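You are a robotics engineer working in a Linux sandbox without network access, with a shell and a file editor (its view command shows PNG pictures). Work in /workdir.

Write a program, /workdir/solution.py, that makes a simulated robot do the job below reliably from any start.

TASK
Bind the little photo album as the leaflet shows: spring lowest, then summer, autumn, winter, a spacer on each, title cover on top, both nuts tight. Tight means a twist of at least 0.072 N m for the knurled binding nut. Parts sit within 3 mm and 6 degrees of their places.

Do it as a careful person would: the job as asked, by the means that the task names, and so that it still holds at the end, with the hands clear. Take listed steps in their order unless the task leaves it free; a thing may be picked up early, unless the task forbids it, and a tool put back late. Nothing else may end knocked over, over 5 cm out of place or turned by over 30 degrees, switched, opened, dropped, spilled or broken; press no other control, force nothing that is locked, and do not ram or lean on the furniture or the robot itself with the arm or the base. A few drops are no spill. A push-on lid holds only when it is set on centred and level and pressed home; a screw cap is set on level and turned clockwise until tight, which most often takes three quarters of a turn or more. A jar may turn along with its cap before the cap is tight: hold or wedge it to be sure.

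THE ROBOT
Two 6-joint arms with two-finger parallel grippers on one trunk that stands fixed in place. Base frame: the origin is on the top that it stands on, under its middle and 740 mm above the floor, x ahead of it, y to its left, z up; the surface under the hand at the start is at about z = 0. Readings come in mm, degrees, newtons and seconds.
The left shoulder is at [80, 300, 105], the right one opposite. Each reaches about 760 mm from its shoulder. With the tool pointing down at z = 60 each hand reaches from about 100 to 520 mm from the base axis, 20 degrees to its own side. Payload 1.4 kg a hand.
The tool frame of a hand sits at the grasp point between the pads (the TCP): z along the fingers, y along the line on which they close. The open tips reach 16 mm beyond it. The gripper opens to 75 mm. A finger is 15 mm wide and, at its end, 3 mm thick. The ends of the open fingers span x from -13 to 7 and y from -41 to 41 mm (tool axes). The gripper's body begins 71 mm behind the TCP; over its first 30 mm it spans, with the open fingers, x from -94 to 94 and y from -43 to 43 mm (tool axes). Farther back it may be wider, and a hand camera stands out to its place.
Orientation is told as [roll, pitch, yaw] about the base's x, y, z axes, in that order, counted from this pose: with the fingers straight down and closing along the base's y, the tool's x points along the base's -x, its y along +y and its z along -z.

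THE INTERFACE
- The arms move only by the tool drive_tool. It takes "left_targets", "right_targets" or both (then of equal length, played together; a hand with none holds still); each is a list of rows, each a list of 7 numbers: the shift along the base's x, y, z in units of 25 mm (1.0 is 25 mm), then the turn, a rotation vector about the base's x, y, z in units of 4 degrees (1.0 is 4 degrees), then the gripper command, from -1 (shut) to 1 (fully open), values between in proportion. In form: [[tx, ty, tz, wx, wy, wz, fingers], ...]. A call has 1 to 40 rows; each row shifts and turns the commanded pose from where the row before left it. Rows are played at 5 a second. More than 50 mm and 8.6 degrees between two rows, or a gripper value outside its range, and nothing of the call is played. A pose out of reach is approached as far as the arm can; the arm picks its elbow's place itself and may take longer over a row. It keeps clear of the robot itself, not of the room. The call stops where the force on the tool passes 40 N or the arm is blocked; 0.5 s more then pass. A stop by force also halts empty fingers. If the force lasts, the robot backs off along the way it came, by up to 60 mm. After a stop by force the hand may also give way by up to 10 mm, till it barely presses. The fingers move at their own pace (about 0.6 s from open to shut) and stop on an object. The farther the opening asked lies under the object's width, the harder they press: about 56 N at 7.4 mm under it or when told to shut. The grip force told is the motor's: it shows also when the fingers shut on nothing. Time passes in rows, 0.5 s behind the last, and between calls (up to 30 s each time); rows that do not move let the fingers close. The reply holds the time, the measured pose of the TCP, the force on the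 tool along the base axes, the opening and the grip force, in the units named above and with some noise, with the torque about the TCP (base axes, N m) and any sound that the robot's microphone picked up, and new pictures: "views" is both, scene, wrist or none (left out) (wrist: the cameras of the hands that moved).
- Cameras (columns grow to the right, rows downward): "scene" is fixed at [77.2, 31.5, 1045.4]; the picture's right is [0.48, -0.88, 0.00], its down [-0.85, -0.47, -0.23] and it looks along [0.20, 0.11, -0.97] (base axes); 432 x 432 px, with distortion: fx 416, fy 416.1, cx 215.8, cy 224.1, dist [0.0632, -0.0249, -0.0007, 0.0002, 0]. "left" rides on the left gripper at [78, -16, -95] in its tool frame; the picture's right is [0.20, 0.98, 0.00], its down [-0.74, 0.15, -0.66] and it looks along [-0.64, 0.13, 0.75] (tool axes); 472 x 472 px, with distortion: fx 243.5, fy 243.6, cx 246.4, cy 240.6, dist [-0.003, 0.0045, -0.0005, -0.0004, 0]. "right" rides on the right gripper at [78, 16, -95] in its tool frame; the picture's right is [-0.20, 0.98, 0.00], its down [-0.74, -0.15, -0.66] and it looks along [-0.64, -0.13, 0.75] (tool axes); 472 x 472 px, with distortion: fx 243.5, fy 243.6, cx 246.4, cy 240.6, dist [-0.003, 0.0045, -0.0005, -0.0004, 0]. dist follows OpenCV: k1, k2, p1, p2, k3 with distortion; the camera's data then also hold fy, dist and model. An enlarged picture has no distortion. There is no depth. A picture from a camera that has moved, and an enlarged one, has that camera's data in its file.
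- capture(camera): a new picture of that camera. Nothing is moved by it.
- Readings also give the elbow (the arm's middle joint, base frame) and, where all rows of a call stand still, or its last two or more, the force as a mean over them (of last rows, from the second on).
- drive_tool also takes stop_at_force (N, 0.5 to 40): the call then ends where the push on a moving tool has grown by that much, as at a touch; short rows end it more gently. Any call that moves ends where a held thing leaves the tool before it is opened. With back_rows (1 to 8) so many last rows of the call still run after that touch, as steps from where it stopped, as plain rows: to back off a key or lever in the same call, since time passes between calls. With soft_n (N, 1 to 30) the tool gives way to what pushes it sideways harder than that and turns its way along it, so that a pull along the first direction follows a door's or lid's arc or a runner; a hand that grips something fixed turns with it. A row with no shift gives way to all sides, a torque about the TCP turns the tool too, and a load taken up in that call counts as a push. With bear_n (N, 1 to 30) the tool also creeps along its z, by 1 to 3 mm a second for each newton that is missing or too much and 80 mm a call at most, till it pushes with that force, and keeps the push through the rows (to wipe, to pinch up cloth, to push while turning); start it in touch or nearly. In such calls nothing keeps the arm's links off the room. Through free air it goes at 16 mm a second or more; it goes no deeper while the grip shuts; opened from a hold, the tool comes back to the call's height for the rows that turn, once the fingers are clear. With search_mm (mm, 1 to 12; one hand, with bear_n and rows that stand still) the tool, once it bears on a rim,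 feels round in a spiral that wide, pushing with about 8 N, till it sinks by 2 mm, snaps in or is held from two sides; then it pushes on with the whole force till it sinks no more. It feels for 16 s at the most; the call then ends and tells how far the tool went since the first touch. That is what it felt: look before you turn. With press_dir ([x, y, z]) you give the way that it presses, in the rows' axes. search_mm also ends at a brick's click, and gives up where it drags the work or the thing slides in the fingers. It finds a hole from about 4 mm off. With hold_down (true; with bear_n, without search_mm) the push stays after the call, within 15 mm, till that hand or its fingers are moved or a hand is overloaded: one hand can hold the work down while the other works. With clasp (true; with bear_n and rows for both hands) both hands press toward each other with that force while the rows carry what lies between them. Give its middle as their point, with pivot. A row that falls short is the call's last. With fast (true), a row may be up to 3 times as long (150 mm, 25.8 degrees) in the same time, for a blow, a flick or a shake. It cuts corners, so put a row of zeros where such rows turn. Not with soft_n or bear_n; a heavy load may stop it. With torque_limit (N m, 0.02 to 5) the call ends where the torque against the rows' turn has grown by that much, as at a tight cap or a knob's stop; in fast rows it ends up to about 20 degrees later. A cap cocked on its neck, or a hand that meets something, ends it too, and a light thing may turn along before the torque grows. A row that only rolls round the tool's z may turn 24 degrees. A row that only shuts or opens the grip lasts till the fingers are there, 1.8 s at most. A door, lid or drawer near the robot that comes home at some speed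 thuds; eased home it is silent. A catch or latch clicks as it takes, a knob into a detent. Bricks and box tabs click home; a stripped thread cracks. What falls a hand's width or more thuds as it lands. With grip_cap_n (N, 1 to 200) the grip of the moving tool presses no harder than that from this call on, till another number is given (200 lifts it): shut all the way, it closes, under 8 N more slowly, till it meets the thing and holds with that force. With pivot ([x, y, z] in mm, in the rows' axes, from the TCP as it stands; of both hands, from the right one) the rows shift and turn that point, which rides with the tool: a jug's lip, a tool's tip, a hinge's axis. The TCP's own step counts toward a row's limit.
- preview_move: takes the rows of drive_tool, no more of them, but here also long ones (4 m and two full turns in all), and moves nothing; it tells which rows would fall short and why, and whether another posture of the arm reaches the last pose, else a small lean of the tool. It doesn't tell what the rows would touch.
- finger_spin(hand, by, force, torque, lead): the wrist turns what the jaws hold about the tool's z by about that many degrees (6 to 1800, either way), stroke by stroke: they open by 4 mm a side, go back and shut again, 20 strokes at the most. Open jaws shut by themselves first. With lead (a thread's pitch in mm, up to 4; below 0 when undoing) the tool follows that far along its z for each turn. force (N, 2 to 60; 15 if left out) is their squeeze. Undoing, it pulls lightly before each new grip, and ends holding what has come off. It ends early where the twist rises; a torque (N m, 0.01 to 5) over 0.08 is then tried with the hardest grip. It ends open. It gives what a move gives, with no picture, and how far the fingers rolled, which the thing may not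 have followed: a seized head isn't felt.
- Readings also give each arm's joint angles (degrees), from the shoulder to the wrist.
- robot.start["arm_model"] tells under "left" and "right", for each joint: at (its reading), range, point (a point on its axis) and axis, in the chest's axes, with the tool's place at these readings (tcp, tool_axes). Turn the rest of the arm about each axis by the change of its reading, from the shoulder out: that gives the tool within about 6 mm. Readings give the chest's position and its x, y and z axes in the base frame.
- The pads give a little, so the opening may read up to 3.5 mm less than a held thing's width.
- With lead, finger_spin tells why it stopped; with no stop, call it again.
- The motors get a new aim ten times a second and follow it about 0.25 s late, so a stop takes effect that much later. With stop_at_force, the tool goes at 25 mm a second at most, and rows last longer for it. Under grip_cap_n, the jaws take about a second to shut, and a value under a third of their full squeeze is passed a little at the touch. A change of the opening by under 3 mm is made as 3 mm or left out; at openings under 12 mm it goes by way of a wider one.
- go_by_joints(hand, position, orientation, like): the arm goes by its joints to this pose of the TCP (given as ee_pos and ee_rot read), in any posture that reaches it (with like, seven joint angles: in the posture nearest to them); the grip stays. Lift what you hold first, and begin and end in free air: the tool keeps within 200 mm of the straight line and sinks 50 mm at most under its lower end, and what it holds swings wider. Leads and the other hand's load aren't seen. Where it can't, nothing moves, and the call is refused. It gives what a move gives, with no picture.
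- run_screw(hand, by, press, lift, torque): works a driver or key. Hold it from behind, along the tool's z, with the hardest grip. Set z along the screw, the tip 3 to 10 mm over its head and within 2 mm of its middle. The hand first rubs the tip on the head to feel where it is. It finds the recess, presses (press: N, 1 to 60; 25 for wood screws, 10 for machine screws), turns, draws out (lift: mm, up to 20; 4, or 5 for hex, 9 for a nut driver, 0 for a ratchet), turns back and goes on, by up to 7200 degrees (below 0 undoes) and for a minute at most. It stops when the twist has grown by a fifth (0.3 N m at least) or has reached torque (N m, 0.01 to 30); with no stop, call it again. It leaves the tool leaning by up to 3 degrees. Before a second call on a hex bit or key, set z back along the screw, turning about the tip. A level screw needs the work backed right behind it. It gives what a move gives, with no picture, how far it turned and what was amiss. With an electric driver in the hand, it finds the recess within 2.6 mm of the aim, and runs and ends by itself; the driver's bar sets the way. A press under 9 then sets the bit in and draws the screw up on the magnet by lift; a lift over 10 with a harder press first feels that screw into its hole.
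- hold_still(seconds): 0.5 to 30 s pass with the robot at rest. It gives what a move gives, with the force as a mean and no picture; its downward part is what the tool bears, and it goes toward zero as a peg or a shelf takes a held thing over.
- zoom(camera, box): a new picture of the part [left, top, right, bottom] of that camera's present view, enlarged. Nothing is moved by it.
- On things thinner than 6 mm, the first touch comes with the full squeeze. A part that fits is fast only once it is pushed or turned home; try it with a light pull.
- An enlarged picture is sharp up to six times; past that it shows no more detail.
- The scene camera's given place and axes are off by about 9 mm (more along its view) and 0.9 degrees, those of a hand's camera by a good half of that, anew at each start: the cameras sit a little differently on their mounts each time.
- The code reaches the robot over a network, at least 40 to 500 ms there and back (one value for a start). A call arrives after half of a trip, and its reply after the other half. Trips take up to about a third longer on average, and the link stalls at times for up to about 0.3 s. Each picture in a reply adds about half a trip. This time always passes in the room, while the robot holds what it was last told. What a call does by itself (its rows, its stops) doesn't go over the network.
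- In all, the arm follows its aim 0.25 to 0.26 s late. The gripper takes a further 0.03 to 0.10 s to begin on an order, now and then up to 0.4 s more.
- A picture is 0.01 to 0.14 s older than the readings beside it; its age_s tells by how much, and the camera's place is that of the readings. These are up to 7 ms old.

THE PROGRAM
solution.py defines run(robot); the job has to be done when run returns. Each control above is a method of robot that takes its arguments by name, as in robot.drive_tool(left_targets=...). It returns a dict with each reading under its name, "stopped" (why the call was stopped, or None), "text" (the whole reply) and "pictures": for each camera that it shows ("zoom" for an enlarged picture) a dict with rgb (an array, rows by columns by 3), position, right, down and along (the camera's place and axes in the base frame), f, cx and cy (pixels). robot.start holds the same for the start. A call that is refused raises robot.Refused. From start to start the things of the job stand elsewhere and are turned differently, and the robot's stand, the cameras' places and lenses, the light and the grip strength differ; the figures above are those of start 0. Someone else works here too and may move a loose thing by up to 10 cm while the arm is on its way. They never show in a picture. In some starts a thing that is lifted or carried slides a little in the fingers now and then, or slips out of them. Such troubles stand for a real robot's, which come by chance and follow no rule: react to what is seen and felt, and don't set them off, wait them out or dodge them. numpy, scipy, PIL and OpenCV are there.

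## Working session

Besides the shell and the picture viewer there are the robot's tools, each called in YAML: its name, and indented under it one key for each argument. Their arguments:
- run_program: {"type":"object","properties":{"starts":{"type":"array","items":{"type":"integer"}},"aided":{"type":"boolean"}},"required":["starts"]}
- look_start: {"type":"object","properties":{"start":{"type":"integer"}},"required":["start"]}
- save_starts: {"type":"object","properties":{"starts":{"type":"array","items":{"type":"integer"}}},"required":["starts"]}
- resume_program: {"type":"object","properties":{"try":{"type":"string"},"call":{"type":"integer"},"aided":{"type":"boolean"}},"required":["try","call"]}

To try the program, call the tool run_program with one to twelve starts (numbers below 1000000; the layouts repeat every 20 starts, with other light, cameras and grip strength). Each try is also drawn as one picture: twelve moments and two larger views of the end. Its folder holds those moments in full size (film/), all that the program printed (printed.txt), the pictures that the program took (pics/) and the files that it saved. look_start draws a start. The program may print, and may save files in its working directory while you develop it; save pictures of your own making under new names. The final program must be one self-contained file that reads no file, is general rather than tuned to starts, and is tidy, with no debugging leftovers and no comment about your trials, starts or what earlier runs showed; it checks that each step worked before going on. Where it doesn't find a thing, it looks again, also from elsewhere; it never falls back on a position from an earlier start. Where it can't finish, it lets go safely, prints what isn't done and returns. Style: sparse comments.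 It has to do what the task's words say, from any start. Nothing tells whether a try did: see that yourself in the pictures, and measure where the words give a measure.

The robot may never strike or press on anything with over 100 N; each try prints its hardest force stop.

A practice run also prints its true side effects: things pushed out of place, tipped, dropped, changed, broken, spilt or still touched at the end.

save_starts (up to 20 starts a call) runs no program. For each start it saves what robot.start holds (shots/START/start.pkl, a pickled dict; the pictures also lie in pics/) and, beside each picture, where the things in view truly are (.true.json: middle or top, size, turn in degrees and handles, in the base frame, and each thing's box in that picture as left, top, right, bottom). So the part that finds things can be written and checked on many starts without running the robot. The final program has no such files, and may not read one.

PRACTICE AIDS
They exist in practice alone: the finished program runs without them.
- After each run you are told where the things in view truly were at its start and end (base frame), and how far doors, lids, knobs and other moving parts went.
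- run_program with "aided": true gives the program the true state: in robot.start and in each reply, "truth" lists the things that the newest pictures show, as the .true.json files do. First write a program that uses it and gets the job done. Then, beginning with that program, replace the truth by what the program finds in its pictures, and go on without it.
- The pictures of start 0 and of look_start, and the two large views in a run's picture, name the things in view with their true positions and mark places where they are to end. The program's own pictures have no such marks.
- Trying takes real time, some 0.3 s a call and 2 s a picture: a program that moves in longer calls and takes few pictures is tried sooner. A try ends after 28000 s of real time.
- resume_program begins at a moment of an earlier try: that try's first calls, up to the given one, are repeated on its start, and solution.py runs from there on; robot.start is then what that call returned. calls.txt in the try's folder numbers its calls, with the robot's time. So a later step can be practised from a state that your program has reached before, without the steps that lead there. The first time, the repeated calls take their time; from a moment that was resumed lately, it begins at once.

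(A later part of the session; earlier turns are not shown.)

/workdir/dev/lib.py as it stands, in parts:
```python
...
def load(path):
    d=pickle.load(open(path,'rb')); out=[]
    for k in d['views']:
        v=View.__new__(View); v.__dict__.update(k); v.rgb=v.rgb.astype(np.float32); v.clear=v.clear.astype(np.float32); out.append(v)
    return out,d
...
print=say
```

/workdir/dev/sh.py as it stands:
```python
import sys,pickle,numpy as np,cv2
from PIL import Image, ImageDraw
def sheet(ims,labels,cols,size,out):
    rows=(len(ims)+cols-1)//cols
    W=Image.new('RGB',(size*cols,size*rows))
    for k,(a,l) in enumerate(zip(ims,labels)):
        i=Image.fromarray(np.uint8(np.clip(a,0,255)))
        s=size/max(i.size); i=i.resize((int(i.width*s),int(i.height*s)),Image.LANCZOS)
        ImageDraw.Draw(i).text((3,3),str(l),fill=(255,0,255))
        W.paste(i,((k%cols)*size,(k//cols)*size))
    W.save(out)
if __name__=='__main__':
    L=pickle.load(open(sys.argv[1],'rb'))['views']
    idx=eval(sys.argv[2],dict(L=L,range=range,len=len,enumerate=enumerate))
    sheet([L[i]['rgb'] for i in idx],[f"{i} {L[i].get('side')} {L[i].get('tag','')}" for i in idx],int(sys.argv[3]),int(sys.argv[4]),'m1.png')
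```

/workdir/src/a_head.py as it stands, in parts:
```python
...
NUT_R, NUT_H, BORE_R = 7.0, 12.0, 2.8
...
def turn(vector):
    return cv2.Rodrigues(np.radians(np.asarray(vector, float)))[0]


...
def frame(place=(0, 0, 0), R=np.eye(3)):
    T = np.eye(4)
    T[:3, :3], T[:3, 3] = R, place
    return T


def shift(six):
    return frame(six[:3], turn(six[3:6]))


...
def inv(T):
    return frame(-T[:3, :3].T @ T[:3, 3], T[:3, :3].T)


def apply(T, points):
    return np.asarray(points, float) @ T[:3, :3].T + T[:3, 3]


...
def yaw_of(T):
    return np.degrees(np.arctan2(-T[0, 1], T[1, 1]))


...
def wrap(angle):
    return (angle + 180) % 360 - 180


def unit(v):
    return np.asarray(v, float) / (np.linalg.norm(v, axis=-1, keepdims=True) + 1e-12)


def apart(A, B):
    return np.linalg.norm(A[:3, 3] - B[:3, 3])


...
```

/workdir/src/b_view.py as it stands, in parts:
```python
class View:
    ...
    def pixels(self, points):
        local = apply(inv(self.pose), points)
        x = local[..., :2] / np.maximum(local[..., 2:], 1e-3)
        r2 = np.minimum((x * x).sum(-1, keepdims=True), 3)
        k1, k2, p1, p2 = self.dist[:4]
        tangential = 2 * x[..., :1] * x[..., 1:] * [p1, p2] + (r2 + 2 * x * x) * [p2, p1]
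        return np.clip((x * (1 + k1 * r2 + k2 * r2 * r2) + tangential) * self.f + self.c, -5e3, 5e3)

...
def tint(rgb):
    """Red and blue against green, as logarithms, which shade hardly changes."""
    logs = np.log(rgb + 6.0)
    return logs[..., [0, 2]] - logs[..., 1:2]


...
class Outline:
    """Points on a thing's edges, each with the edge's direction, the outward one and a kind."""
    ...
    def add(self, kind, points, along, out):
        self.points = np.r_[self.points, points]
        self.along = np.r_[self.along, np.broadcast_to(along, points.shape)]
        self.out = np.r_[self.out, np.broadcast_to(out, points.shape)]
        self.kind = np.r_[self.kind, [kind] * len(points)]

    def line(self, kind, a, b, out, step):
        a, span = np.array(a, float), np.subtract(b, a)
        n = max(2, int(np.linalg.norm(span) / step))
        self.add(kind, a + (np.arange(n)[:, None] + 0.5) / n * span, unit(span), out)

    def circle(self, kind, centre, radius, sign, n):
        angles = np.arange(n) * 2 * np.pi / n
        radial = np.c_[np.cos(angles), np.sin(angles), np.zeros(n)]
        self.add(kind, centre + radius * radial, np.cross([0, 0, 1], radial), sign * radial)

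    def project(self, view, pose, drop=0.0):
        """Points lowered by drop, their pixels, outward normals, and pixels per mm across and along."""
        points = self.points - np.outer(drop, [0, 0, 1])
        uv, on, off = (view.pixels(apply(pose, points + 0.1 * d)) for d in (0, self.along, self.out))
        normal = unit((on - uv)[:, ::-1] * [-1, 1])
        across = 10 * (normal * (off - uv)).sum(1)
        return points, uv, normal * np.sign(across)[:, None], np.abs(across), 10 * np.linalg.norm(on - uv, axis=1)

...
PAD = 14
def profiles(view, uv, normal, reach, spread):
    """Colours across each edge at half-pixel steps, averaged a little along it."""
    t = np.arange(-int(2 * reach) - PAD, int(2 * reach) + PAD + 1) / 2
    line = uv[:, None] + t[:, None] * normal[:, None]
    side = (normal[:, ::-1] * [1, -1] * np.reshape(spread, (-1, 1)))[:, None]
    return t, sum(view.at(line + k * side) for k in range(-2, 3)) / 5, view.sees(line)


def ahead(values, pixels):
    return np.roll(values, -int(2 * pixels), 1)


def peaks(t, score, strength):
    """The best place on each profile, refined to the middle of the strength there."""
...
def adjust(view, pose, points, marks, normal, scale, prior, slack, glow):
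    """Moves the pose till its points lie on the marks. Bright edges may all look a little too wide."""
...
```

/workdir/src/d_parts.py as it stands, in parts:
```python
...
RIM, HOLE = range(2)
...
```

run_program:
  starts: [5,8,9,14,15,4]
  aided: true

```text
start 5: the program ran to its end; ended at 152 s after 70 calls; force stops 0; side effects: none; picture: runs/015_start5/film.png
truly, at the start (base frame, mm): green album page middle [342.0, -344.0, 20.0], turned -90.0 degrees; spacer strip middle [417.0, -12.0, 19.0], turned -90.0 degrees; yellow album page middle [450.0, 185.0, 20.0], turned -93.0 degrees; spacer strip middle [417.0, -70.0, 19.0], turned -90.0 degrees; orange album page middle [429.0, -344.0, 20.0], turned -90.0 degrees; spacer strip middle [417.0, -128.0, 19.0], turned -90.0 degrees; blue album page middle [363.0, 190.0, 20.0], turned -93.0 degrees; spacer strip middle [417.0, -186.0, 19.0], turned -90.0 degrees; title cover middle [277.0, 195.0, 19.0], turned -93.0 degrees; knurled binding nut middle [209.0, -393.0, 6.0], turned 87.0 degrees; blue craft board middle [363.0, 190.0, 9.0], turned -93.0 degrees; blue craft board middle [342.0, -344.0, 9.0], turned -90.0 degrees; blue craft board middle [342.0, -99.0, 9.0], turned -90.0 degrees; back cover middle [302.0, -99.0, 26.0], turned -90.0 degrees; leaflet middle [607.0, -99.0, 133.0], turned -90.0 degrees
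truly, at the end (base frame, mm): green album page middle [342.0, -344.0, 20.0], turned -90.0 degrees; spacer strip middle [417.0, -12.0, 19.0], turned -90.0 degrees; yellow album page middle [450.0, 185.0, 20.0], turned -93.0 degrees; spacer strip middle [417.0, -70.0, 19.0], turned -90.0 degrees; orange album page middle [429.0, -344.0, 20.0], turned -90.0 degrees; spacer strip middle [417.0, -128.0, 19.0], turned -90.0 degrees; blue album page middle [363.0, 190.0, 20.0], turned -93.0 degrees; spacer strip middle [417.0, -186.0, 19.0], turned -90.0 degrees; title cover middle [277.0, 195.0, 19.0], turned -93.0 degrees; knurled binding nut middle [245.0, -438.0, 6.0], turned 2.0 degrees; knurled binding nut middle [209.0, -393.0, 6.0], turned 87.0 degrees; blue craft board middle [342.0, -344.0, 9.0], turned -90.0 degrees; back cover middle [302.0, -99.0, 26.0], turned -90.0 degrees; blue craft board middle [342.0, -99.0, 9.0], turned -90.0 degrees; blue craft board middle [363.0, 190.0, 9.0], turned -93.0 degrees

start 8: the program ran to its end; ended at 151 s after 70 calls; force stops 0; side effects: none; picture: runs/015_start8/film.png
truly, at the start (base frame, mm): green album page middle [337.0, -60.0, 20.0], turned -91.0 degrees; spacer strip middle [417.0, 271.0, 19.0], turned -90.0 degrees; yellow album page middle [408.0, 463.0, 20.0], turned -90.0 degrees; spacer strip middle [417.0, 213.0, 19.0], turned -90.0 degrees; orange album page middle [424.0, -61.0, 20.0], turned -91.0 degrees; spacer strip middle [417.0, 155.0, 19.0], turned -90.0 degrees; blue album page middle [321.0, 464.0, 20.0], turned -90.0 degrees; spacer strip middle [417.0, 97.0, 19.0], turned -90.0 degrees; title cover middle [234.0, 464.0, 19.0], turned -90.0 degrees;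 knurled binding nut middle [277.0, -144.0, 15.0], turned -23.0 degrees; knurled binding nut middle [208.0, 12.0, 6.0], turned 87.0 degrees; blue craft board middle [337.0, -60.0, 9.0], turned -91.0 degrees; blue craft board middle [321.0, 464.0, 9.0], turned -90.0 degrees; blue craft board middle [342.0, 184.0, 9.0], turned -90.0 degrees; back cover middle [302.0, 184.0, 26.0], turned -90.0 degrees
truly, at the end (base frame, mm): green album page middle [337.0, -60.0, 20.0], turned -91.0 degrees; spacer strip middle [417.0, 271.0, 19.0], turned -90.0 degrees; yellow album page middle [408.0, 463.0, 20.0], turned -90.0 degrees; spacer strip middle [417.0, 213.0, 19.0], turned -90.0 degrees; orange album page middle [424.0, -61.0, 20.0], turned -91.0 degrees; spacer strip middle [417.0, 155.0, 19.0], turned -90.0 degrees; blue album page middle [321.0, 464.0, 20.0], turned -90.0 degrees; spacer strip middle [417.0, 97.0, 19.0], turned -90.0 degrees; title cover middle [234.0, 464.0, 19.0], turned -90.0 degrees; knurled binding nut middle [277.0, -144.0, 15.0], turned -23.0 degrees; knurled binding nut middle [208.0, 12.0, 6.0], turned 87.0 degrees; blue craft board middle [337.0, -60.0, 9.0], turned -91.0 degrees; back cover middle [302.0, 184.0, 26.0], turned -90.0 degrees; blue craft board middle [321.0, 464.0, 9.0], turned -90.0 degrees; blue craft board middle [342.0, 184.0, 9.0], turned -90.0 degrees; leaflet middle [607.0, 184.0, 133.0], turned -90.0 degrees

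start 9: the program ran to its end; ended at 122 s after 64 calls; force stops 0; side effects: none; picture: runs/015_start9/film.png
truly, at the start (base frame, mm): green album page middle [342.0, -415.0, 20.0], turned -90.0 degrees; spacer strip middle [417.0, -83.0, 19.0], turned -90.0 degrees; yellow album page middle [400.0, 82.0, 20.0], turned -84.0 degrees; spacer strip middle [417.0, -141.0, 19.0], turned -90.0 degrees; orange album page middle [429.0, -415.0, 20.0], turned -90.0 degrees; spacer strip middle [417.0, -199.0, 19.0], turned -90.0 degrees; blue album page middle [314.0, 74.0, 20.0], turned -84.0 degrees; spacer strip middle [417.0, -257.0, 19.0], turned -90.0 degrees; title cover middle [227.0, 65.0, 19.0], turned -84.0 degrees; knurled binding nut middle [263.0, -486.0, 15.0], turned -29.0 degrees; knurled binding nut middle [233.0, -509.0, 6.0], turned 1.0 degrees; blue craft board middle [342.0, -415.0, 9.0], turned -90.0 degrees; blue craft board middle [342.0, -170.0, 9.0], turned -90.0 degrees; back cover middle [302.0, -170.0, 26.0], turned -90.0 degrees; blue craft board middle [314.0, 74.0, 9.0], turned -84.0 degrees; leaflet middle [607.0, -170.0, 133.0], turned -90.0 degrees
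truly, at the end (base frame, mm): green album page middle [342.0, -415.0, 20.0], turned -90.0 degrees; spacer strip middle [417.0, -83.0, 19.0], turned -90.0 degrees; yellow album page middle [400.0, 82.0, 20.0], turned -84.0 degrees; spacer strip middle [417.0, -141.0, 19.0], turned -90.0 degrees; orange album page middle [429.0, -415.0, 20.0], turned -90.0 degrees; spacer strip middle [417.0, -199.0, 19.0], turned -90.0 degrees; blue album page middle [314.0, 74.0, 20.0], turned -84.0 degrees; spacer strip middle [417.0, -257.0, 19.0], turned -90.0 degrees; title cover middle [227.0, 65.0, 19.0], turned -84.0 degrees; knurled binding nut middle [263.0, -486.0, 15.0], turned -29.0 degrees; knurled binding nut middle [168.0, -516.0, 7.0], turned 100.0 degrees; blue craft board middle [342.0, -415.0, 9.0], turned -90.0 degrees; blue craft board middle [314.0, 74.0, 9.0], turned -84.0 degrees; back cover middle [302.0, -170.0, 26.0], turned -90.0 degrees; blue craft board middle [342.0, -170.0, 9.0], turned -90.0 degrees

start 14: the program ran to its end; ended at 128 s after 53 calls; force stops 0; side effects: none; picture: runs/015_start14/film.png
truly, at the start (base frame, mm): green album page middle [342.0, -415.0, 20.0], turned -90.0 degrees; spacer strip middle [417.0, -83.0, 19.0], turned -90.0 degrees; yellow album page middle [381.0, 133.0, 20.0], turned -72.0 degrees; spacer strip middle [417.0, -141.0, 19.0], turned -90.0 degrees; orange album page middle [429.0, -415.0, 20.0], turned -90.0 degrees; spacer strip middle [417.0, -199.0, 19.0], turned -90.0 degrees; blue album page middle [299.0, 106.0, 20.0], turned -72.0 degrees; spacer strip middle [417.0, -257.0, 19.0], turned -90.0 degrees; title cover middle [216.0, 78.0, 19.0], turned -72.0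 degrees; knurled binding nut middle [466.0, -508.0, 6.0], turned -36.0 degrees; knurled binding nut middle [309.0, -512.0, 7.0], turned -2.0 degrees; blue craft board middle [299.0, 106.0, 9.0], turned -72.0 degrees; blue craft board middle [342.0, -415.0, 9.0], turned -90.0 degrees; blue craft board middle [342.0, -170.0, 9.0], turned -90.0 degrees; back cover middle [302.0, -170.0, 26.0], turned -90.0 degrees; leaflet middle [607.0, -170.0, 133.0], turned -90.0 degrees
truly, at the end (base frame, mm): green album page middle [342.0, -415.0, 20.0], turned -90.0 degrees; spacer strip middle [417.0, -83.0, 19.0], turned -90.0 degrees; yellow album page middle [381.0, 133.0, 20.0], turned -72.0 degrees; spacer strip middle [417.0, -141.0, 19.0], turned -90.0 degrees; orange album page middle [429.0, -415.0, 20.0], turned -90.0 degrees; spacer strip middle [417.0, -199.0, 19.0], turned -90.0 degrees; blue album page middle [299.0, 106.0, 20.0], turned -72.0 degrees; spacer strip middle [417.0, -257.0, 19.0], turned -90.0 degrees; title cover middle [216.0, 78.0, 19.0], turned -72.0 degrees; knurled binding nut middle [241.0, -574.0, 7.0], turned -11.0 degrees; blue craft board middle [342.0, -415.0, 9.0], turned -90.0 degrees; blue craft board middle [299.0, 106.0, 9.0], turned -72.0 degrees; blue craft board middle [342.0, -170.0, 9.0], turned -90.0 degrees; back cover middle [302.0, -170.0, 26.0], turned -90.0 degrees; leaflet middle [607.0, -170.0, 133.0], turned -90.0 degrees

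start 15: the program ran to its end; ended at 114 s after 55 calls; force stops 0; side effects: none; picture: runs/015_start15/film.png
truly, at the start (base frame, mm): green album page middle [306.0, -406.0, 20.0], turned -95.0 degrees; spacer strip middle [417.0, -83.0, 19.0], turned -90.0 degrees; yellow album page middle [403.0, 79.0, 20.0], turned -90.0 degrees; spacer strip middle [417.0, -141.0, 19.0], turned -90.0 degrees; orange album page middle [392.0, -413.0, 20.0], turned -95.0 degrees; spacer strip middle [417.0, -199.0, 19.0], turned -90.0 degrees; blue album page middle [316.0, 79.0, 20.0], turned -90.0 degrees; spacer strip middle [417.0, -257.0, 19.0], turned -90.0 degrees; title cover middle [229.0, 79.0, 19.0], turned -90.0 degrees; knurled binding nut middle [211.0, -347.0, 15.0], turned -116.0 degrees; knurled binding nut middle [258.0, -501.0, 6.0], turned -61.0 degrees; blue craft board middle [342.0, -170.0, 9.0], turned -90.0 degrees; blue craft board middle [306.0, -406.0, 9.0], turned -95.0 degrees; back cover middle [302.0, -170.0, 26.0], turned -90.0 degrees; blue craft board middle [316.0, 79.0, 9.0], turned -90.0 degrees; leaflet middle [607.0, -170.0, 133.0], turned -90.0 degrees
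truly, at the end (base frame, mm): green album page middle [306.0, -406.0, 20.0], turned -95.0 degrees; spacer strip middle [417.0, -83.0, 19.0], turned -90.0 degrees; yellow album page middle [403.0, 79.0, 20.0], turned -90.0 degrees; spacer strip middle [417.0, -141.0, 19.0], turned -90.0 degrees; orange album page middle [392.0, -413.0, 20.0], turned -95.0 degrees; spacer strip middle [417.0, -199.0, 19.0], turned -90.0 degrees; blue album page middle [316.0, 79.0, 20.0], turned -90.0 degrees; spacer strip middle [417.0, -257.0, 19.0], turned -90.0 degrees; title cover middle [229.0, 79.0, 19.0], turned -90.0 degrees; knurled binding nut middle [211.0, -347.0, 15.0], turned -116.0 degrees; knurled binding nut middle [258.0, -501.0, 6.0], turned -61.0 degrees; blue craft board middle [306.0, -406.0, 9.0], turned -95.0 degrees; blue craft board middle [316.0, 79.0, 9.0], turned -90.0 degrees; back cover middle [302.0, -170.0, 26.0], turned -90.0 degrees; blue craft board middle [342.0, -170.0, 9.0], turned -90.0 degrees

start 4: the program ran to its end; ended at 111 s after 62 calls; force stops 0; side effects: none; picture: runs/015_start4/film.png
truly, at the start (base frame, mm): green album page middle [332.0, -72.0, 20.0], turned -89.0 degrees; spacer strip middle [417.0, 271.0, 19.0], turned -90.0 degrees; yellow album page middle [393.0, 489.0, 20.0], turned -70.0 degrees; spacer strip middle [417.0, 213.0, 19.0], turned -90.0 degrees; orange album page middle [419.0, -69.0, 20.0], turned -89.0 degrees; spacer strip middle [417.0, 155.0, 19.0], turned -90.0 degrees; blue album page middle [311.0, 459.0, 20.0], turned -70.0 degrees; spacer strip middle [417.0, 97.0, 19.0], turned -90.0 degrees; title cover middle [229.0, 429.0, 19.0], turned -70.0 degrees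; knurled binding nut middle [216.0, -51.0, 15.0], turned 16.0 degrees; knurled binding nut middle [253.0, -153.0, 15.0], turned 104.0 degrees; blue craft board middle [332.0, -72.0, 9.0], turned -89.0 degrees; blue craft board middle [311.0, 459.0, 9.0], turned -70.0 degrees; blue craft board middle [342.0, 184.0, 9.0], turned -90.0 degrees; back cover middle [302.0, 184.0, 26.0], turned -90.0 degrees
truly, at the end (base frame, mm): green album page middle [332.0, -72.0, 20.0], turned -89.0 degrees; spacer strip middle [417.0, 271.0, 19.0], turned -90.0 degrees; yellow album page middle [393.0, 489.0, 20.0], turned -70.0 degrees; spacer strip middle [417.0, 213.0, 19.0], turned -90.0 degrees; orange album page middle [419.0, -69.0, 20.0], turned -89.0 degrees; spacer strip middle [417.0, 155.0, 19.0], turned -90.0 degrees; blue album page middle [311.0, 459.0, 20.0], turned -70.0 degrees; spacer strip middle [417.0, 97.0, 19.0], turned -90.0 degrees; title cover middle [229.0, 429.0, 19.0], turned -70.0 degrees; knurled binding nut middle [216.0, -51.0, 15.0], turned 16.0 degrees; knurled binding nut middle [253.0, -153.0, 15.0], turned 104.0 degrees; blue craft board middle [332.0, -72.0, 9.0], turned -89.0 degrees; blue craft board middle [311.0, 459.0, 9.0], turned -70.0 degrees; back cover middle [302.0, 184.0, 26.0], turned -90.0 degrees; blue craft board middle [342.0, 184.0, 9.0], turned -90.0 degrees
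```

```bash
cd /workdir/dev && cat ../runs/015_start9/printed.txt | head; ls ../runs/015_start9 ../runs/015_start9/film; grep -h "nut" ../runs/015_start{9,14,5}/trace.txt | cut -c1-200; cat > t.py <<'E'
from lib import *
ims=[];lab=[]
for s in (9,14):
    V,d=load(f'../runs/015_start{s}/log.pkl')
    for i,v in enumerate(V):
        if hasattr(v,'tag'): ims.append(v.rgb); lab.append(f'{s}/{i} {v.tag}')
sheet(ims,lab,7,230,'m1.png')
E
python3 t.py
```

```text
../runs/015_start9:
calls.txt
film
film.png
log.pkl
pics
printed.txt
solution.py
trace.txt

../runs/015_start9/film:
00_0s.png
01_7s.png
02_25s.png
03_33s.png
04_45s.png
05_52s.png
06_67s.png
07_74s.png
08_92s.png
09_100s.png
10_120s.png
11_122s.png
{'name': 'knurled binding nut', 'centre': [263.0, -486.0, 15.0], 'size': [14.0, 14.0, 12.0], 'yaw': -29.0, 'tilt': 0, 'foot_top_z': [9.0, 21.0]}
{'name': 'knurled binding nut', 'centre': [233.0, -509.0, 6.0], 'size': [14.0, 14.0, 12.0], 'yaw': 1.0, 'tilt': 90, 'foot_top_z': [-3.0, 16.0]}
{'name': 'knurled binding nut', 'centre': [466.0, -508.0, 6.0], 'size': [14.0, 14.0, 12.0], 'yaw': -36.0, 'tilt': 0, 'foot_top_z': [0.0, 12.0]}
{'name': 'knurled binding nut', 'centre': [309.0, -512.0, 7.0], 'size': [14.0, 14.0, 12.0], 'yaw': -2.0, 'tilt': 90, 'foot_top_z': [-3.0, 16.0]}
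{'name': 'knurled binding nut', 'centre': [209.0, -393.0, 6.0], 'size': [14.0, 14.0, 12.0], 'yaw': 87.0, 'tilt': 90, 'foot_top_z': [-3.0, 16.0]}
{'name': 'knurled binding nut', 'centre': [245.0, -438.0, 6.0], 'size': [14.0, 14.0, 12.0], 'yaw': 2.0, 'tilt': 90, 'foot_top_z': [-3.0, 16.0]}
```

View /workdir/dev/m1.png

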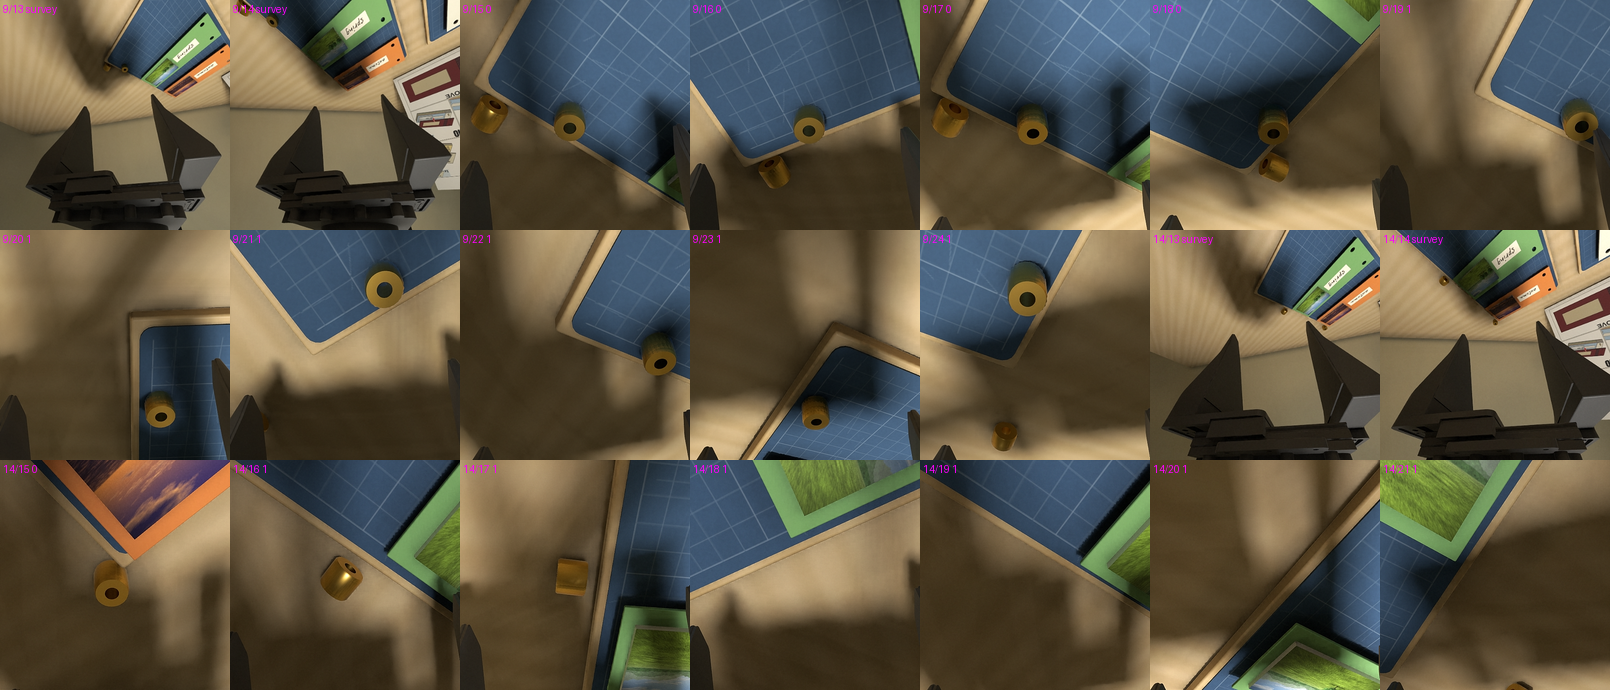

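```bash
cd /workdir/dev && cat > t.py <<'E'
from lib import *
ims=[];lab=[]
for s in (5,8,14,15,4):
    V,d=load(f'../runs/015_start{s}/log.pkl')
    for i,v in enumerate(V):
        if hasattr(v,'tag') and v.tag!='survey' and not (s==14 and i>17):
            u,w=v.pixels(d['nuts'][v.tag][0]); im=cv2.getRectSubPix(v.rgb,(130,130),(float(u),float(w)))
            t=tint(im); B=np.clip((-0.55-t[...,1])/0.4,0,1)*255
            im=255*(im/255)**.75
            ims.append(np.vstack([im,np.dstack([B,B*(t[...,0]>0.1),B*(t[...,0]>0.1)])]).astype(np.uint8)); lab.append(f'{s}/{i}')
while len(ims)%11: ims.append(ims[0]*0); lab.append('')
for im,l in zip(ims,lab): cv2.putText(im,l,(2,12),0,.4,(255,0,255))
big=np.vstack([np.hstack(ims[k:k+11]) for k in range(0,len(ims),11)])
cv2.imwrite('m1.png',big[...,::-1])
E
python3 t.py
```

```text
(no output)
```

View /workdir/dev/m1.png

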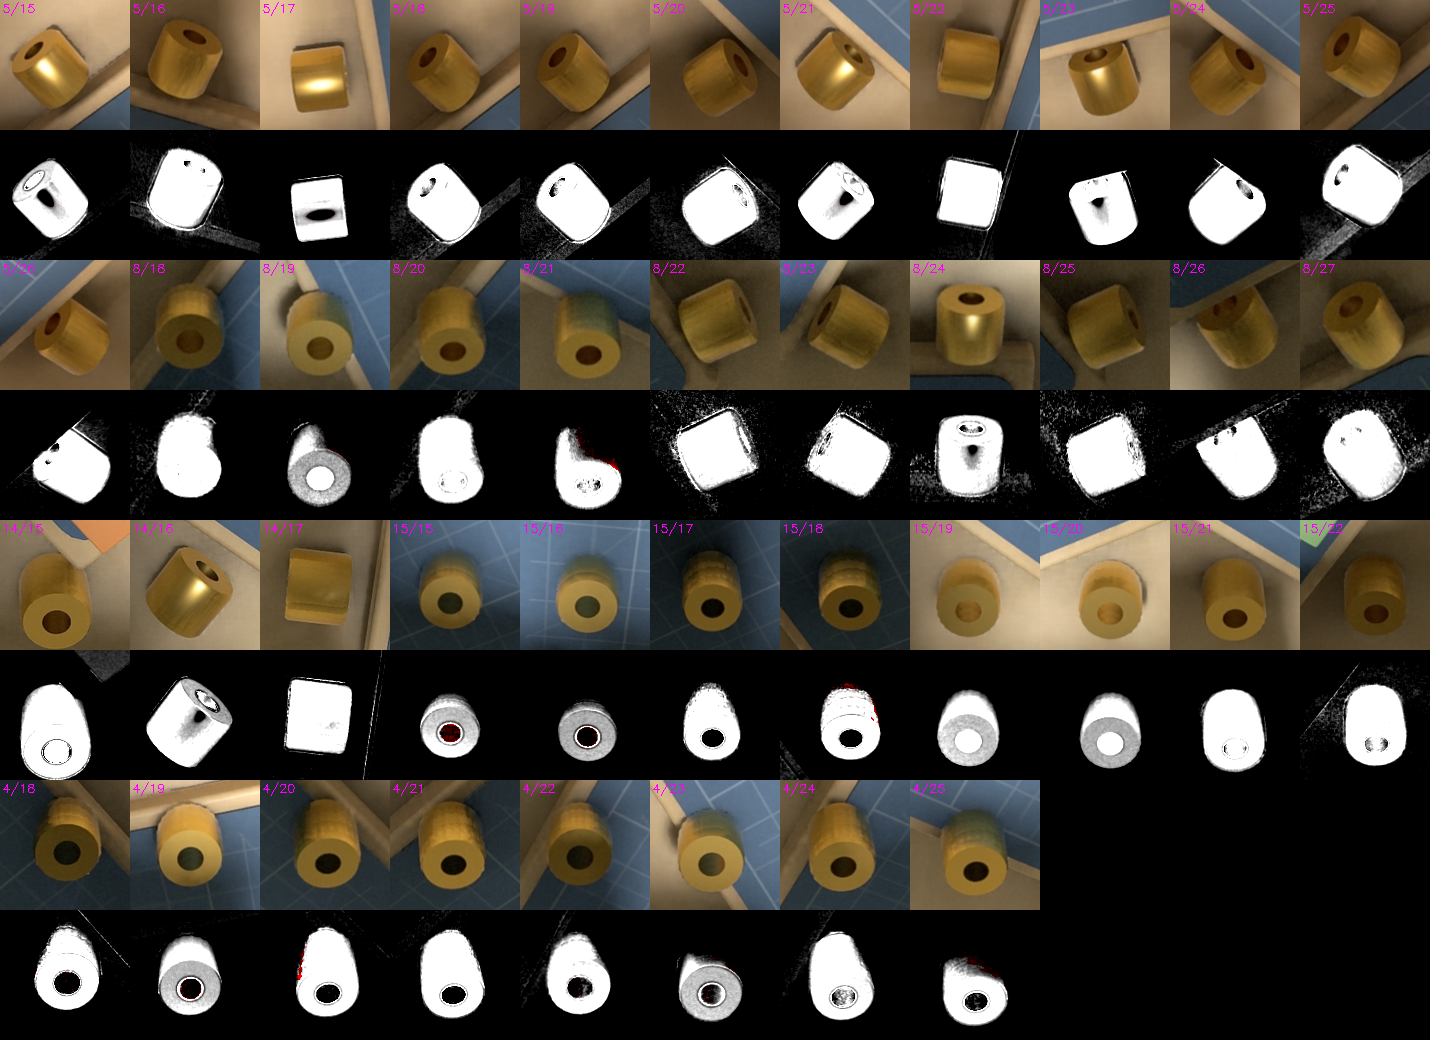

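```bash
cd /workdir && cat > src/e_nuts.py <<'E'
# A nut's frame lies at its middle with z along the bore; on a lying nut, x points down.
STANDING = np.array([5, 5, 4, 1, 1, 0.1])
LYING = np.array([4, 5, 5, 15, 1, 0.1])
FACE = 2


def is_brass(rgb, limit=-0.72):
    red, blue = np.moveaxis(tint(rgb), -1, 0)
    return (blue < limit) & (red > 0.02) & (red < 0.55)


def stands(nut):
    return abs(nut[2, 2]) > 0.7


def nut_outline(view, pose):
    """The silhouette, the bore's mouth and the rest of the near face's rim."""
    eye, o = apply(inv(pose), view.pose[:3, 3]), Outline()
    toward, half = np.arctan2(eye[1], eye[0]), np.arccos(min(1, NUT_R / np.hypot(*eye[:2])))
    near, angles = np.copysign(NUT_H / 2, eye[2]), np.linspace(-np.pi, np.pi, 40, endpoint=False) + 0.08
    radial = np.c_[np.cos(toward + angles), np.sin(toward + angles), 0 * angles]
    front, along = np.abs(angles) < half - 0.15, np.cross([0, 0, 1], radial)
    facing = (abs(eye[2]) - NUT_H / 2) / np.linalg.norm(eye)
    rims = [(RIM, front, -near, -1), (FACE, front, near, -1), (RIM, np.abs(angles) > half + 0.15, near, 1)]
    for kind, part, z, sign in rims if facing > 0.15 else [(RIM, front, -near, -1), (RIM, front, near, 1)]:
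        out = radial[part] * (facing > 0.15) + [0, 0, sign * np.sign(near)]
        o.add(kind, NUT_R * radial[part] + [0, 0, z], along[part], out)
    for angle in (toward + half, toward - half) if facing < 0.95 else ():
        out = np.array([np.cos(angle), np.sin(angle), 0])
        o.line(RIM, NUT_R * out - [0, 0, 5], NUT_R * out + [0, 0, 5], out, 1.2)
    if facing > 0.3:
        o.circle(HOLE, (0, 0, near), BORE_R, -1, 20)
    return o


def trace_nut(view, pose, prior, slack, reach_mm):
    scale, near = view.f[0] / apart(view.pose, pose), max(1, round(view.zoom) / 2)
    for reach in np.geomspace(max(reach_mm * scale, 1.5 * near), 1.5 * near, 4):
        o = nut_outline(view, pose)
        points, uv, normal, _, along = o.project(view, pose)
        t, rgb, free = profiles(view, uv, normal, reach, 0.15 * along)
        logs, brass = np.log(rgb + 12), is_brass(rgb, -0.6)
        step = ahead(logs, -near) - ahead(logs, near)
        score = np.minimum(np.linalg.norm(step, axis=2), 0.5) * (1 - 0.2 * np.abs(t) / reach)
        leaves = np.where(ahead(is_brass(rgb), near + 1.5), 0.3, 1)
        score *= np.choose(o.kind[:, None], [leaves, step[..., 0] > 0, 1]) * ahead(brass, -near - 0.5)
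        score *= ahead(free, -near - 1) & ahead(free, near + 1)
        offset, best = peaks(t, score, np.linalg.norm(ahead(rgb, -near) - ahead(rgb, near), axis=2))
        rows, at = np.arange(len(uv)), np.searchsorted(t, offset)
        glow = near * np.sign(rgb[rows, at - 4].sum(1) - rgb[rows, at + 4].sum(1))
        ok, marks, noise = best > 0.08, uv + offset[:, None] * normal, max(reach / 2.5, 0.4 * near)
        if ok.sum() < 15:
            return prior, 0.0
        pose, error = adjust(view, pose, points[ok], marks[ok], normal[ok], noise, prior, slack, glow[ok])
    good = np.zeros(len(ok))
    good[ok] = np.exp(-(error / (1.2 * noise + 0.05 * scale)) ** 4)
    view.pmarks, view.bad = marks[good > 0.5], marks[ok & (good <= 0.5)]  #D
    shown = free[:, PAD - 4:4 - PAD].all(1)
    view.info = [(round(float(good[o.kind == k].sum())), int((shown & (o.kind == k)).sum())) for k in range(3)]  #D
    weight = np.choose(o.kind, [1, 1.5, 0.5])
    return pose, float((good * weight).sum() / max((shown * weight).sum(), 40))


def fit_nut(view, guess, slack, error_mm=3.0):
    """A nut's pose near the guess, and the share of its edges that fit there."""
    starts = [np.zeros(3)] + [0.8 * error_mm * sign * axis for axis in view.pose[:3, :2].T for sign in (1, -1)]
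    best = guess, -1.0
    for start in starts:
        fit = trace_nut(view, frame(start) @ guess, guess, slack, min(error_mm, 2.5))
        if fit[1] > best[1]:
            best, kept = fit, dict(view.__dict__)  #D
            best = fit
        if best[1] > 0.75:
            break
    view.__dict__.update(kept)  #D
    return best


def spot_nuts(view):
    """Rough middles of the brass blobs that have a nut's size."""
    mask = np.uint8(is_brass(cv2.GaussianBlur(view.rgb, (0, 0), 0.5 * view.zoom)) & (view.clear > 0))
    mask = cv2.morphologyEx(mask, cv2.MORPH_OPEN, np.ones((int(2 * view.zoom) + 1,) * 2, np.uint8))
    _, _, stats, middles = cv2.connectedComponentsWithStats(mask)
    found = []
    for (_, _, width, height, area), middle in zip(stats[1:], middles[1:]):
        ray = view.ray(middle)
        distance = (view.pose[2, 3] - 12) / max(-ray[2], 0.01)
        scale = view.f[0] / distance / (ray @ view.pose[:3, 2]) ** 1.5
        if -ray[2] > 0.4 and 45 < area / scale ** 2 < 520 and max(width, height) / scale < 42:
            found.append(view.pose[:3, 3] + distance * ray)
    return found


def pose_nut(view, middle):
    """The best of all ways that a nut may stand or lie at a rough middle."""
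    ray, fits = unit(middle - view.pose[:3, 3]), []
    for z in (8, 16):
        place = middle + ray * (z - middle[2]) / ray[2]
        guesses = [(frame(place), STANDING)]
        guesses += [(frame(place, turn((0, 0, yaw)) @ turn((0, 90, 0))), LYING) for yaw in range(0, 180, 20)]
        fits += [(*trace_nut(view, guess, guess, slack, 3.0), slack) for guess, slack in guesses]
        fits.append((*fit_nut(view, guesses[0][0], STANDING, 4), STANDING))
    view.alt = [(round(f[1], 2), round(float(yaw_of(f[0])) % 180) if not stands(f[0]) else "S") for f in sorted(fits, key=lambda f: -f[1])]  #D
    pose, _, slack = max(fits, key=lambda fit: fit[1])
    return fit_nut(view, pose, slack, 1.5)
E
cd dev && cat > tn.py <<'E'
from lib import *
import time
ims=[];lab=[]
for s in (5,8,9,14,15,4):
    V,d=load(f'../runs/015_start{s}/log.pkl')
    for i,v in enumerate(V):
        if not hasattr(v,'tag'): continue
        sp=spot_nuts(v)
        if v.tag=='survey':
            print(s,i,'survey',[min(round(float(np.linalg.norm((p-n[0])[:2]))) for n in d['nuts']) for p in sp]); continue
        p,t=d['nuts'][v.tag]; sp=[m for m in sp if np.linalg.norm(m-p)<20]
        if not sp: print(s,i,'none'); continue
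        t0=time.time(); pose,share=pose_nut(v,sp[0])
        best=v.alt[0][1]; other=[a for a in v.alt if (a[1]=='S')!=(best=='S') or best!='S' and a[1]!='S' and abs(wrap(2*(a[1]-best)))>30][:1]
        print(s,i,(pose[:3,3]-p).round(1),'S' if stands(pose) else round(yaw_of(pose)%180),'true',(t['yaw']+90)%180 if t['tilt'] else 'S',round(share,2),v.info,other)
        u,w=v.pixels(p); im=cv2.resize(cv2.getRectSubPix(255*(v.rgb/255)**.75,(110,110),(float(u),float(w))),None,fx=1.5,fy=1.5)
        for name,c in (('pmarks',(0,255,255)),('bad',(255,0,0))):
            for m in getattr(v,name,[]): cv2.circle(im,tuple(int(a) for a in (m-[u,w]+55)*1.5),1,c,-1)
        ims.append(im); lab.append(f'{s}/{i}')
print(time.time()-t0)
sheet(ims,lab,9,165,'m1.png')
E
python3 tn.py
```

```text
5 13 survey [4, 4]
5 14 survey []
5 15 [-1.7 -2.9  0.9] 178 true 177.0 0.83 [(41, 52), (20, 20), (10, 18)] [(0.43, 85)]
5 16 [-0.8 -2.7  0.5] 178 true 177.0 0.87 [(43, 52), (20, 20), (14, 18)] [(0.47, 87)]
5 17 [-1.  -1.5  3.8] 178 true 177.0 0.89 [(46, 52), (0, 0), (0, 0)] [(0.36, 86)]
5 18 [ 0.  -3.6 -0.2] 180 true 177.0 0.82 [(38, 52), (20, 20), (14, 18)] [(0.46, 163)]
5 19 [-0.2 -3.5 -0. ] 0 true 177.0 0.8 [(36, 52), (20, 20), (14, 18)] [(0.47, 163)]
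5 20 [-1.4 -3.6  0.2] 176 true 177.0 0.89 [(44, 52), (20, 20), (15, 18)] [(0.47, 'S')]
5 21 [-1.  -2.   1.3] 91 true 92.0 0.8 [(40, 52), (17, 20), (14, 18)] [(0.46, 5)]
5 22 [-1.9 -2.4  3.9] 93 true 92.0 0.92 [(48, 52), (0, 0), (0, 0)] [(0.46, 73)]
5 23 [-1.3 -3.1  0. ] 92 true 92.0 0.73 [(33, 52), (17, 20), (17, 18)] [(0.58, 2)]
5 24 [ 0.3 -2.9  0.6] 92 true 92.0 0.79 [(36, 52), (18, 20), (17, 18)] [(0.37, 111)]
5 25 [-0.7 -1.9 -0.2] 92 true 92.0 0.87 [(42, 52), (20, 20), (16, 18)] [(0.42, 109)]
5 26 [-1.2 -3.5  0. ] 94 true 92.0 0.77 [(33, 52), (19, 20), (15, 18)] [(0.36, 4)]
8 15 survey [3, 10]
8 16 survey [3, 14]
8 17 survey []
8 18 [ 3.   0.4 -4. ] S true S 0.74 [(36, 54), (16, 20), (18, 18)] [(0.42, 139)]
8 19 [ 2.9 -3.  -3.2] S true S 0.75 [(32, 54), (20, 20), (15, 18)] [(0.38, 1)]
8 20 [ 4.   1.4 -2.5] S true S 0.82 [(39, 52), (20, 20), (11, 18)] [(0.49, 31)]
8 21 [ 3.9 -5.7 -4.1] S true S 0.71 [(29, 52), (20, 20), (12, 18)] [(0.37, 118)]
8 22 [-1.7 -1.   1.6] 172 true 177.0 0.8 [(43, 52), (0, 0), (12, 18)] [(0.51, 70)]
8 23 [ 0.2 -1.4  2.8] 172 true 177.0 0.85 [(44, 52), (0, 0), (16, 18)] [(0.41, 'S')]
8 24 [ 0.6 -1.3 -1.5] 172 true 177.0 0.83 [(39, 52), (20, 20), (14, 18)] [(0.57, 82)]
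8 25 [-0.1  0.5  0.1] 172 true 177.0 0.78 [(41, 52), (0, 0), (13, 18)] [(0.4, 103)]
8 26 [-1.4 -0.1 -1.3] 174 true 177.0 0.57 [(28, 52), (11, 20), (15, 18)] [(0.5, 87)]
8 27 [ 1.2 -1.  -1.3] 172 true 177.0 0.79 [(37, 52), (20, 20), (9, 18)] [(0.47, 95)]
9 13 survey [5, 10]
9 14 survey [1, 7]
9 15 [ 0.6 -5.4 -3.7] S true S 0.69 [(26, 54), (20, 20), (17, 18)] [(0.34, 6)]
9 16 [-1.3 -5.5 -3.1] S true S 0.68 [(25, 54), (20, 20), (17, 18)] [(0.26, 136)]
9 17 [ 1.9 -5.4 -1.9] S true S 0.67 [(26, 52), (20, 20), (11, 18)] [(0.41, 52)]
9 18 [-4.5 -7.1 -4. ] S true S 0.66 [(25, 52), (19, 20), (15, 18)] [(0.45, 115)]
9 19 none
9 20 none
9 21 none
9 22 none
9 23 none
9 24 none
14 13 survey [5]
14 14 survey [1, 5]
14 15 [ 2.4 -4.9 -1.1] S true S 0.87 [(43, 52), (20, 20), (14, 18)] [(0.51, 138)]
14 16 [ 0.3 -2.4 -0.5] 86 true 88.0 0.85 [(41, 52), (20, 20), (14, 18)] [(0.44, 2)]
14 17 [-1.1 -1.5  3.4] 87 true 88.0 0.9 [(47, 52), (0, 0), (0, 0)] [(0.42, 177)]
14 18 none
14 19 none
14 20 none
14 21 none
15 13 survey [3]
15 14 survey [1]
15 15 [ 2.9 -3.  -4.7] S true S 0.69 [(26, 54), (20, 20), (15, 18)] [(0.41, 160)]
15 16 [ 0.4 -4.5 -4. ] S true S 0.69 [(28, 54), (20, 20), (13, 18)] [(0.37, 21)]
15 17 [ 3.9 -3.2 -4. ] S true S 0.78 [(36, 52), (20, 20), (12, 18)] [(0.49, 147)]
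15 18 [-2.3 -6.2 -5.3] S true S 0.75 [(30, 52), (20, 20), (18, 18)] [(0.51, 67)]
15 19 [ 1.7 -5.9 -4.6] S true S 0.82 [(43, 54), (18, 20), (14, 18)] [(0.36, 77)]
15 20 [-2.  -6.2 -4.2] S true S 0.83 [(42, 54), (19, 20), (13, 18)] [(0.37, 101)]
15 21 [ 2.8 -5.4 -1.7] S true S 0.87 [(42, 52), (20, 20), (16, 18)] [(0.55, 131)]
15 22 [-3.7 -4.9 -2.6] S true S 0.84 [(41, 52), (19, 20), (13, 18)] [(0.52, 37)]
4 15 survey [2, 3]
4 16 survey [4, 2]
4 17 survey []
4 18 [ 0.8  1.9 -6.2] S true S 0.75 [(33, 53), (18, 20), (16, 17)] [(0.39, 156)]
4 19 [ 2.5 -1.6 -5. ] S true S 0.94 [(48, 53), (20, 20), (17, 17)] [(0.4, 85)]
4 20 [ 2.   3.3 -4.5] S true S 0.79 [(34, 52), (20, 20), (17, 18)] [(0.43, 54)]
4 21 [ 2.8 -2.9 -4.3] S true S 0.82 [(39, 52), (20, 20), (12, 18)] [(0.56, 147)]
4 22 [ 3.   0.7 -5.9] S true S 0.78 [(36, 53), (18, 20), (16, 17)] [(0.41, 88)]
4 23 [ 2.9 -2.7 -4.5] S true S 0.76 [(31, 53), (20, 20), (16, 17)] [(0.37, 157)]
4 24 [ 3.4  1.3 -3.4] S true S 0.81 [(38, 52), (20, 20), (12, 18)] [(0.46, 32)]
4 25 [ 3.6 -5.8 -5.3] S true S 0.7 [(28, 52), (20, 20), (13, 18)] [(0.36, 39)]
0.5423707962036133
```

```bash
cd /workdir/dev && cat > t.py <<'E'
from lib import *
import lib
rows=[]
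for s in (5,8,9,14,15,4):
    V,d=load(f'../runs/015_start{s}/log.pkl')
    for i,v in enumerate(V):
        if getattr(v,'tag','survey')=='survey': continue
        p,t=d['nuts'][v.tag]; sp=[m for m in spot_nuts(v) if np.linalg.norm(m-p)<20]
        if not sp: continue
        pose,share=pose_nut(v,sp[0])
        if share<0.65: continue
        o=nut_outline(v,pose); pts,uv,nrm,_,_=o.project(v,pose)
        M=np.r_[v.pmarks,v.bad]; D=np.linalg.norm(M[:,None]-uv[None],axis=2); k=D.argmin(1); ok=D.min(1)<2; k=k[ok]; M=M[ok]
        z=p[2] if t['tilt']==0 else 6.6
        ray=unit(pose[:3,3]-v.pose[:3,3]); pose=frame(ray*(z-pose[2,3])/ray[2])@pose
        def res(x):
            P=pts[k].copy(); hole=o.kind[k]==HOLE
            P[:,:2]*=np.where(hole,x[6]/BORE_R,x[5]/NUT_R)[:,None]; P[:,2]*=x[7]/NUT_H
            T=frame((x[0],x[1],0))@pose@shift([0,0,0,x[2],x[3],0])
            return np.r_[((v.pixels(apply(T,P))-M)*nrm[k]).sum(1),(x[6]-2.7)*.1,x[3]*.5,x[2]*(.5 if t['tilt']==0 else 0)]
        f=least_squares(res,[0,0,0,0,0,7,2.8,12],loss='soft_l1',f_scale=.4)
        rows.append((t['tilt'],*f.x[5:],np.median(np.abs(f.fun)),(o.kind[k]==HOLE).sum()))
R=np.array(rows)
for m in (R[:,0]==0,(R[:,0]>0)&(R[:,5]>10),(R[:,0]>0)&(R[:,5]<=10)): print(m.sum(),np.median(R[m],0),R[m].std(0))
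E
python3 t.py
```

```text
25 [ 0.    6.8   2.82 11.69  0.2  20.  ] [  0.     2.83   1.18 113.6    0.06   0.  ]
12 [90.    7.02  2.88 11.9   0.32 20.  ] [0.   0.07 0.05 0.14 0.06 0.95]
7 [90.    7.17  2.7  12.11  0.23  0.  ] [0.   0.1  0.   0.1  0.08 0.  ]
```

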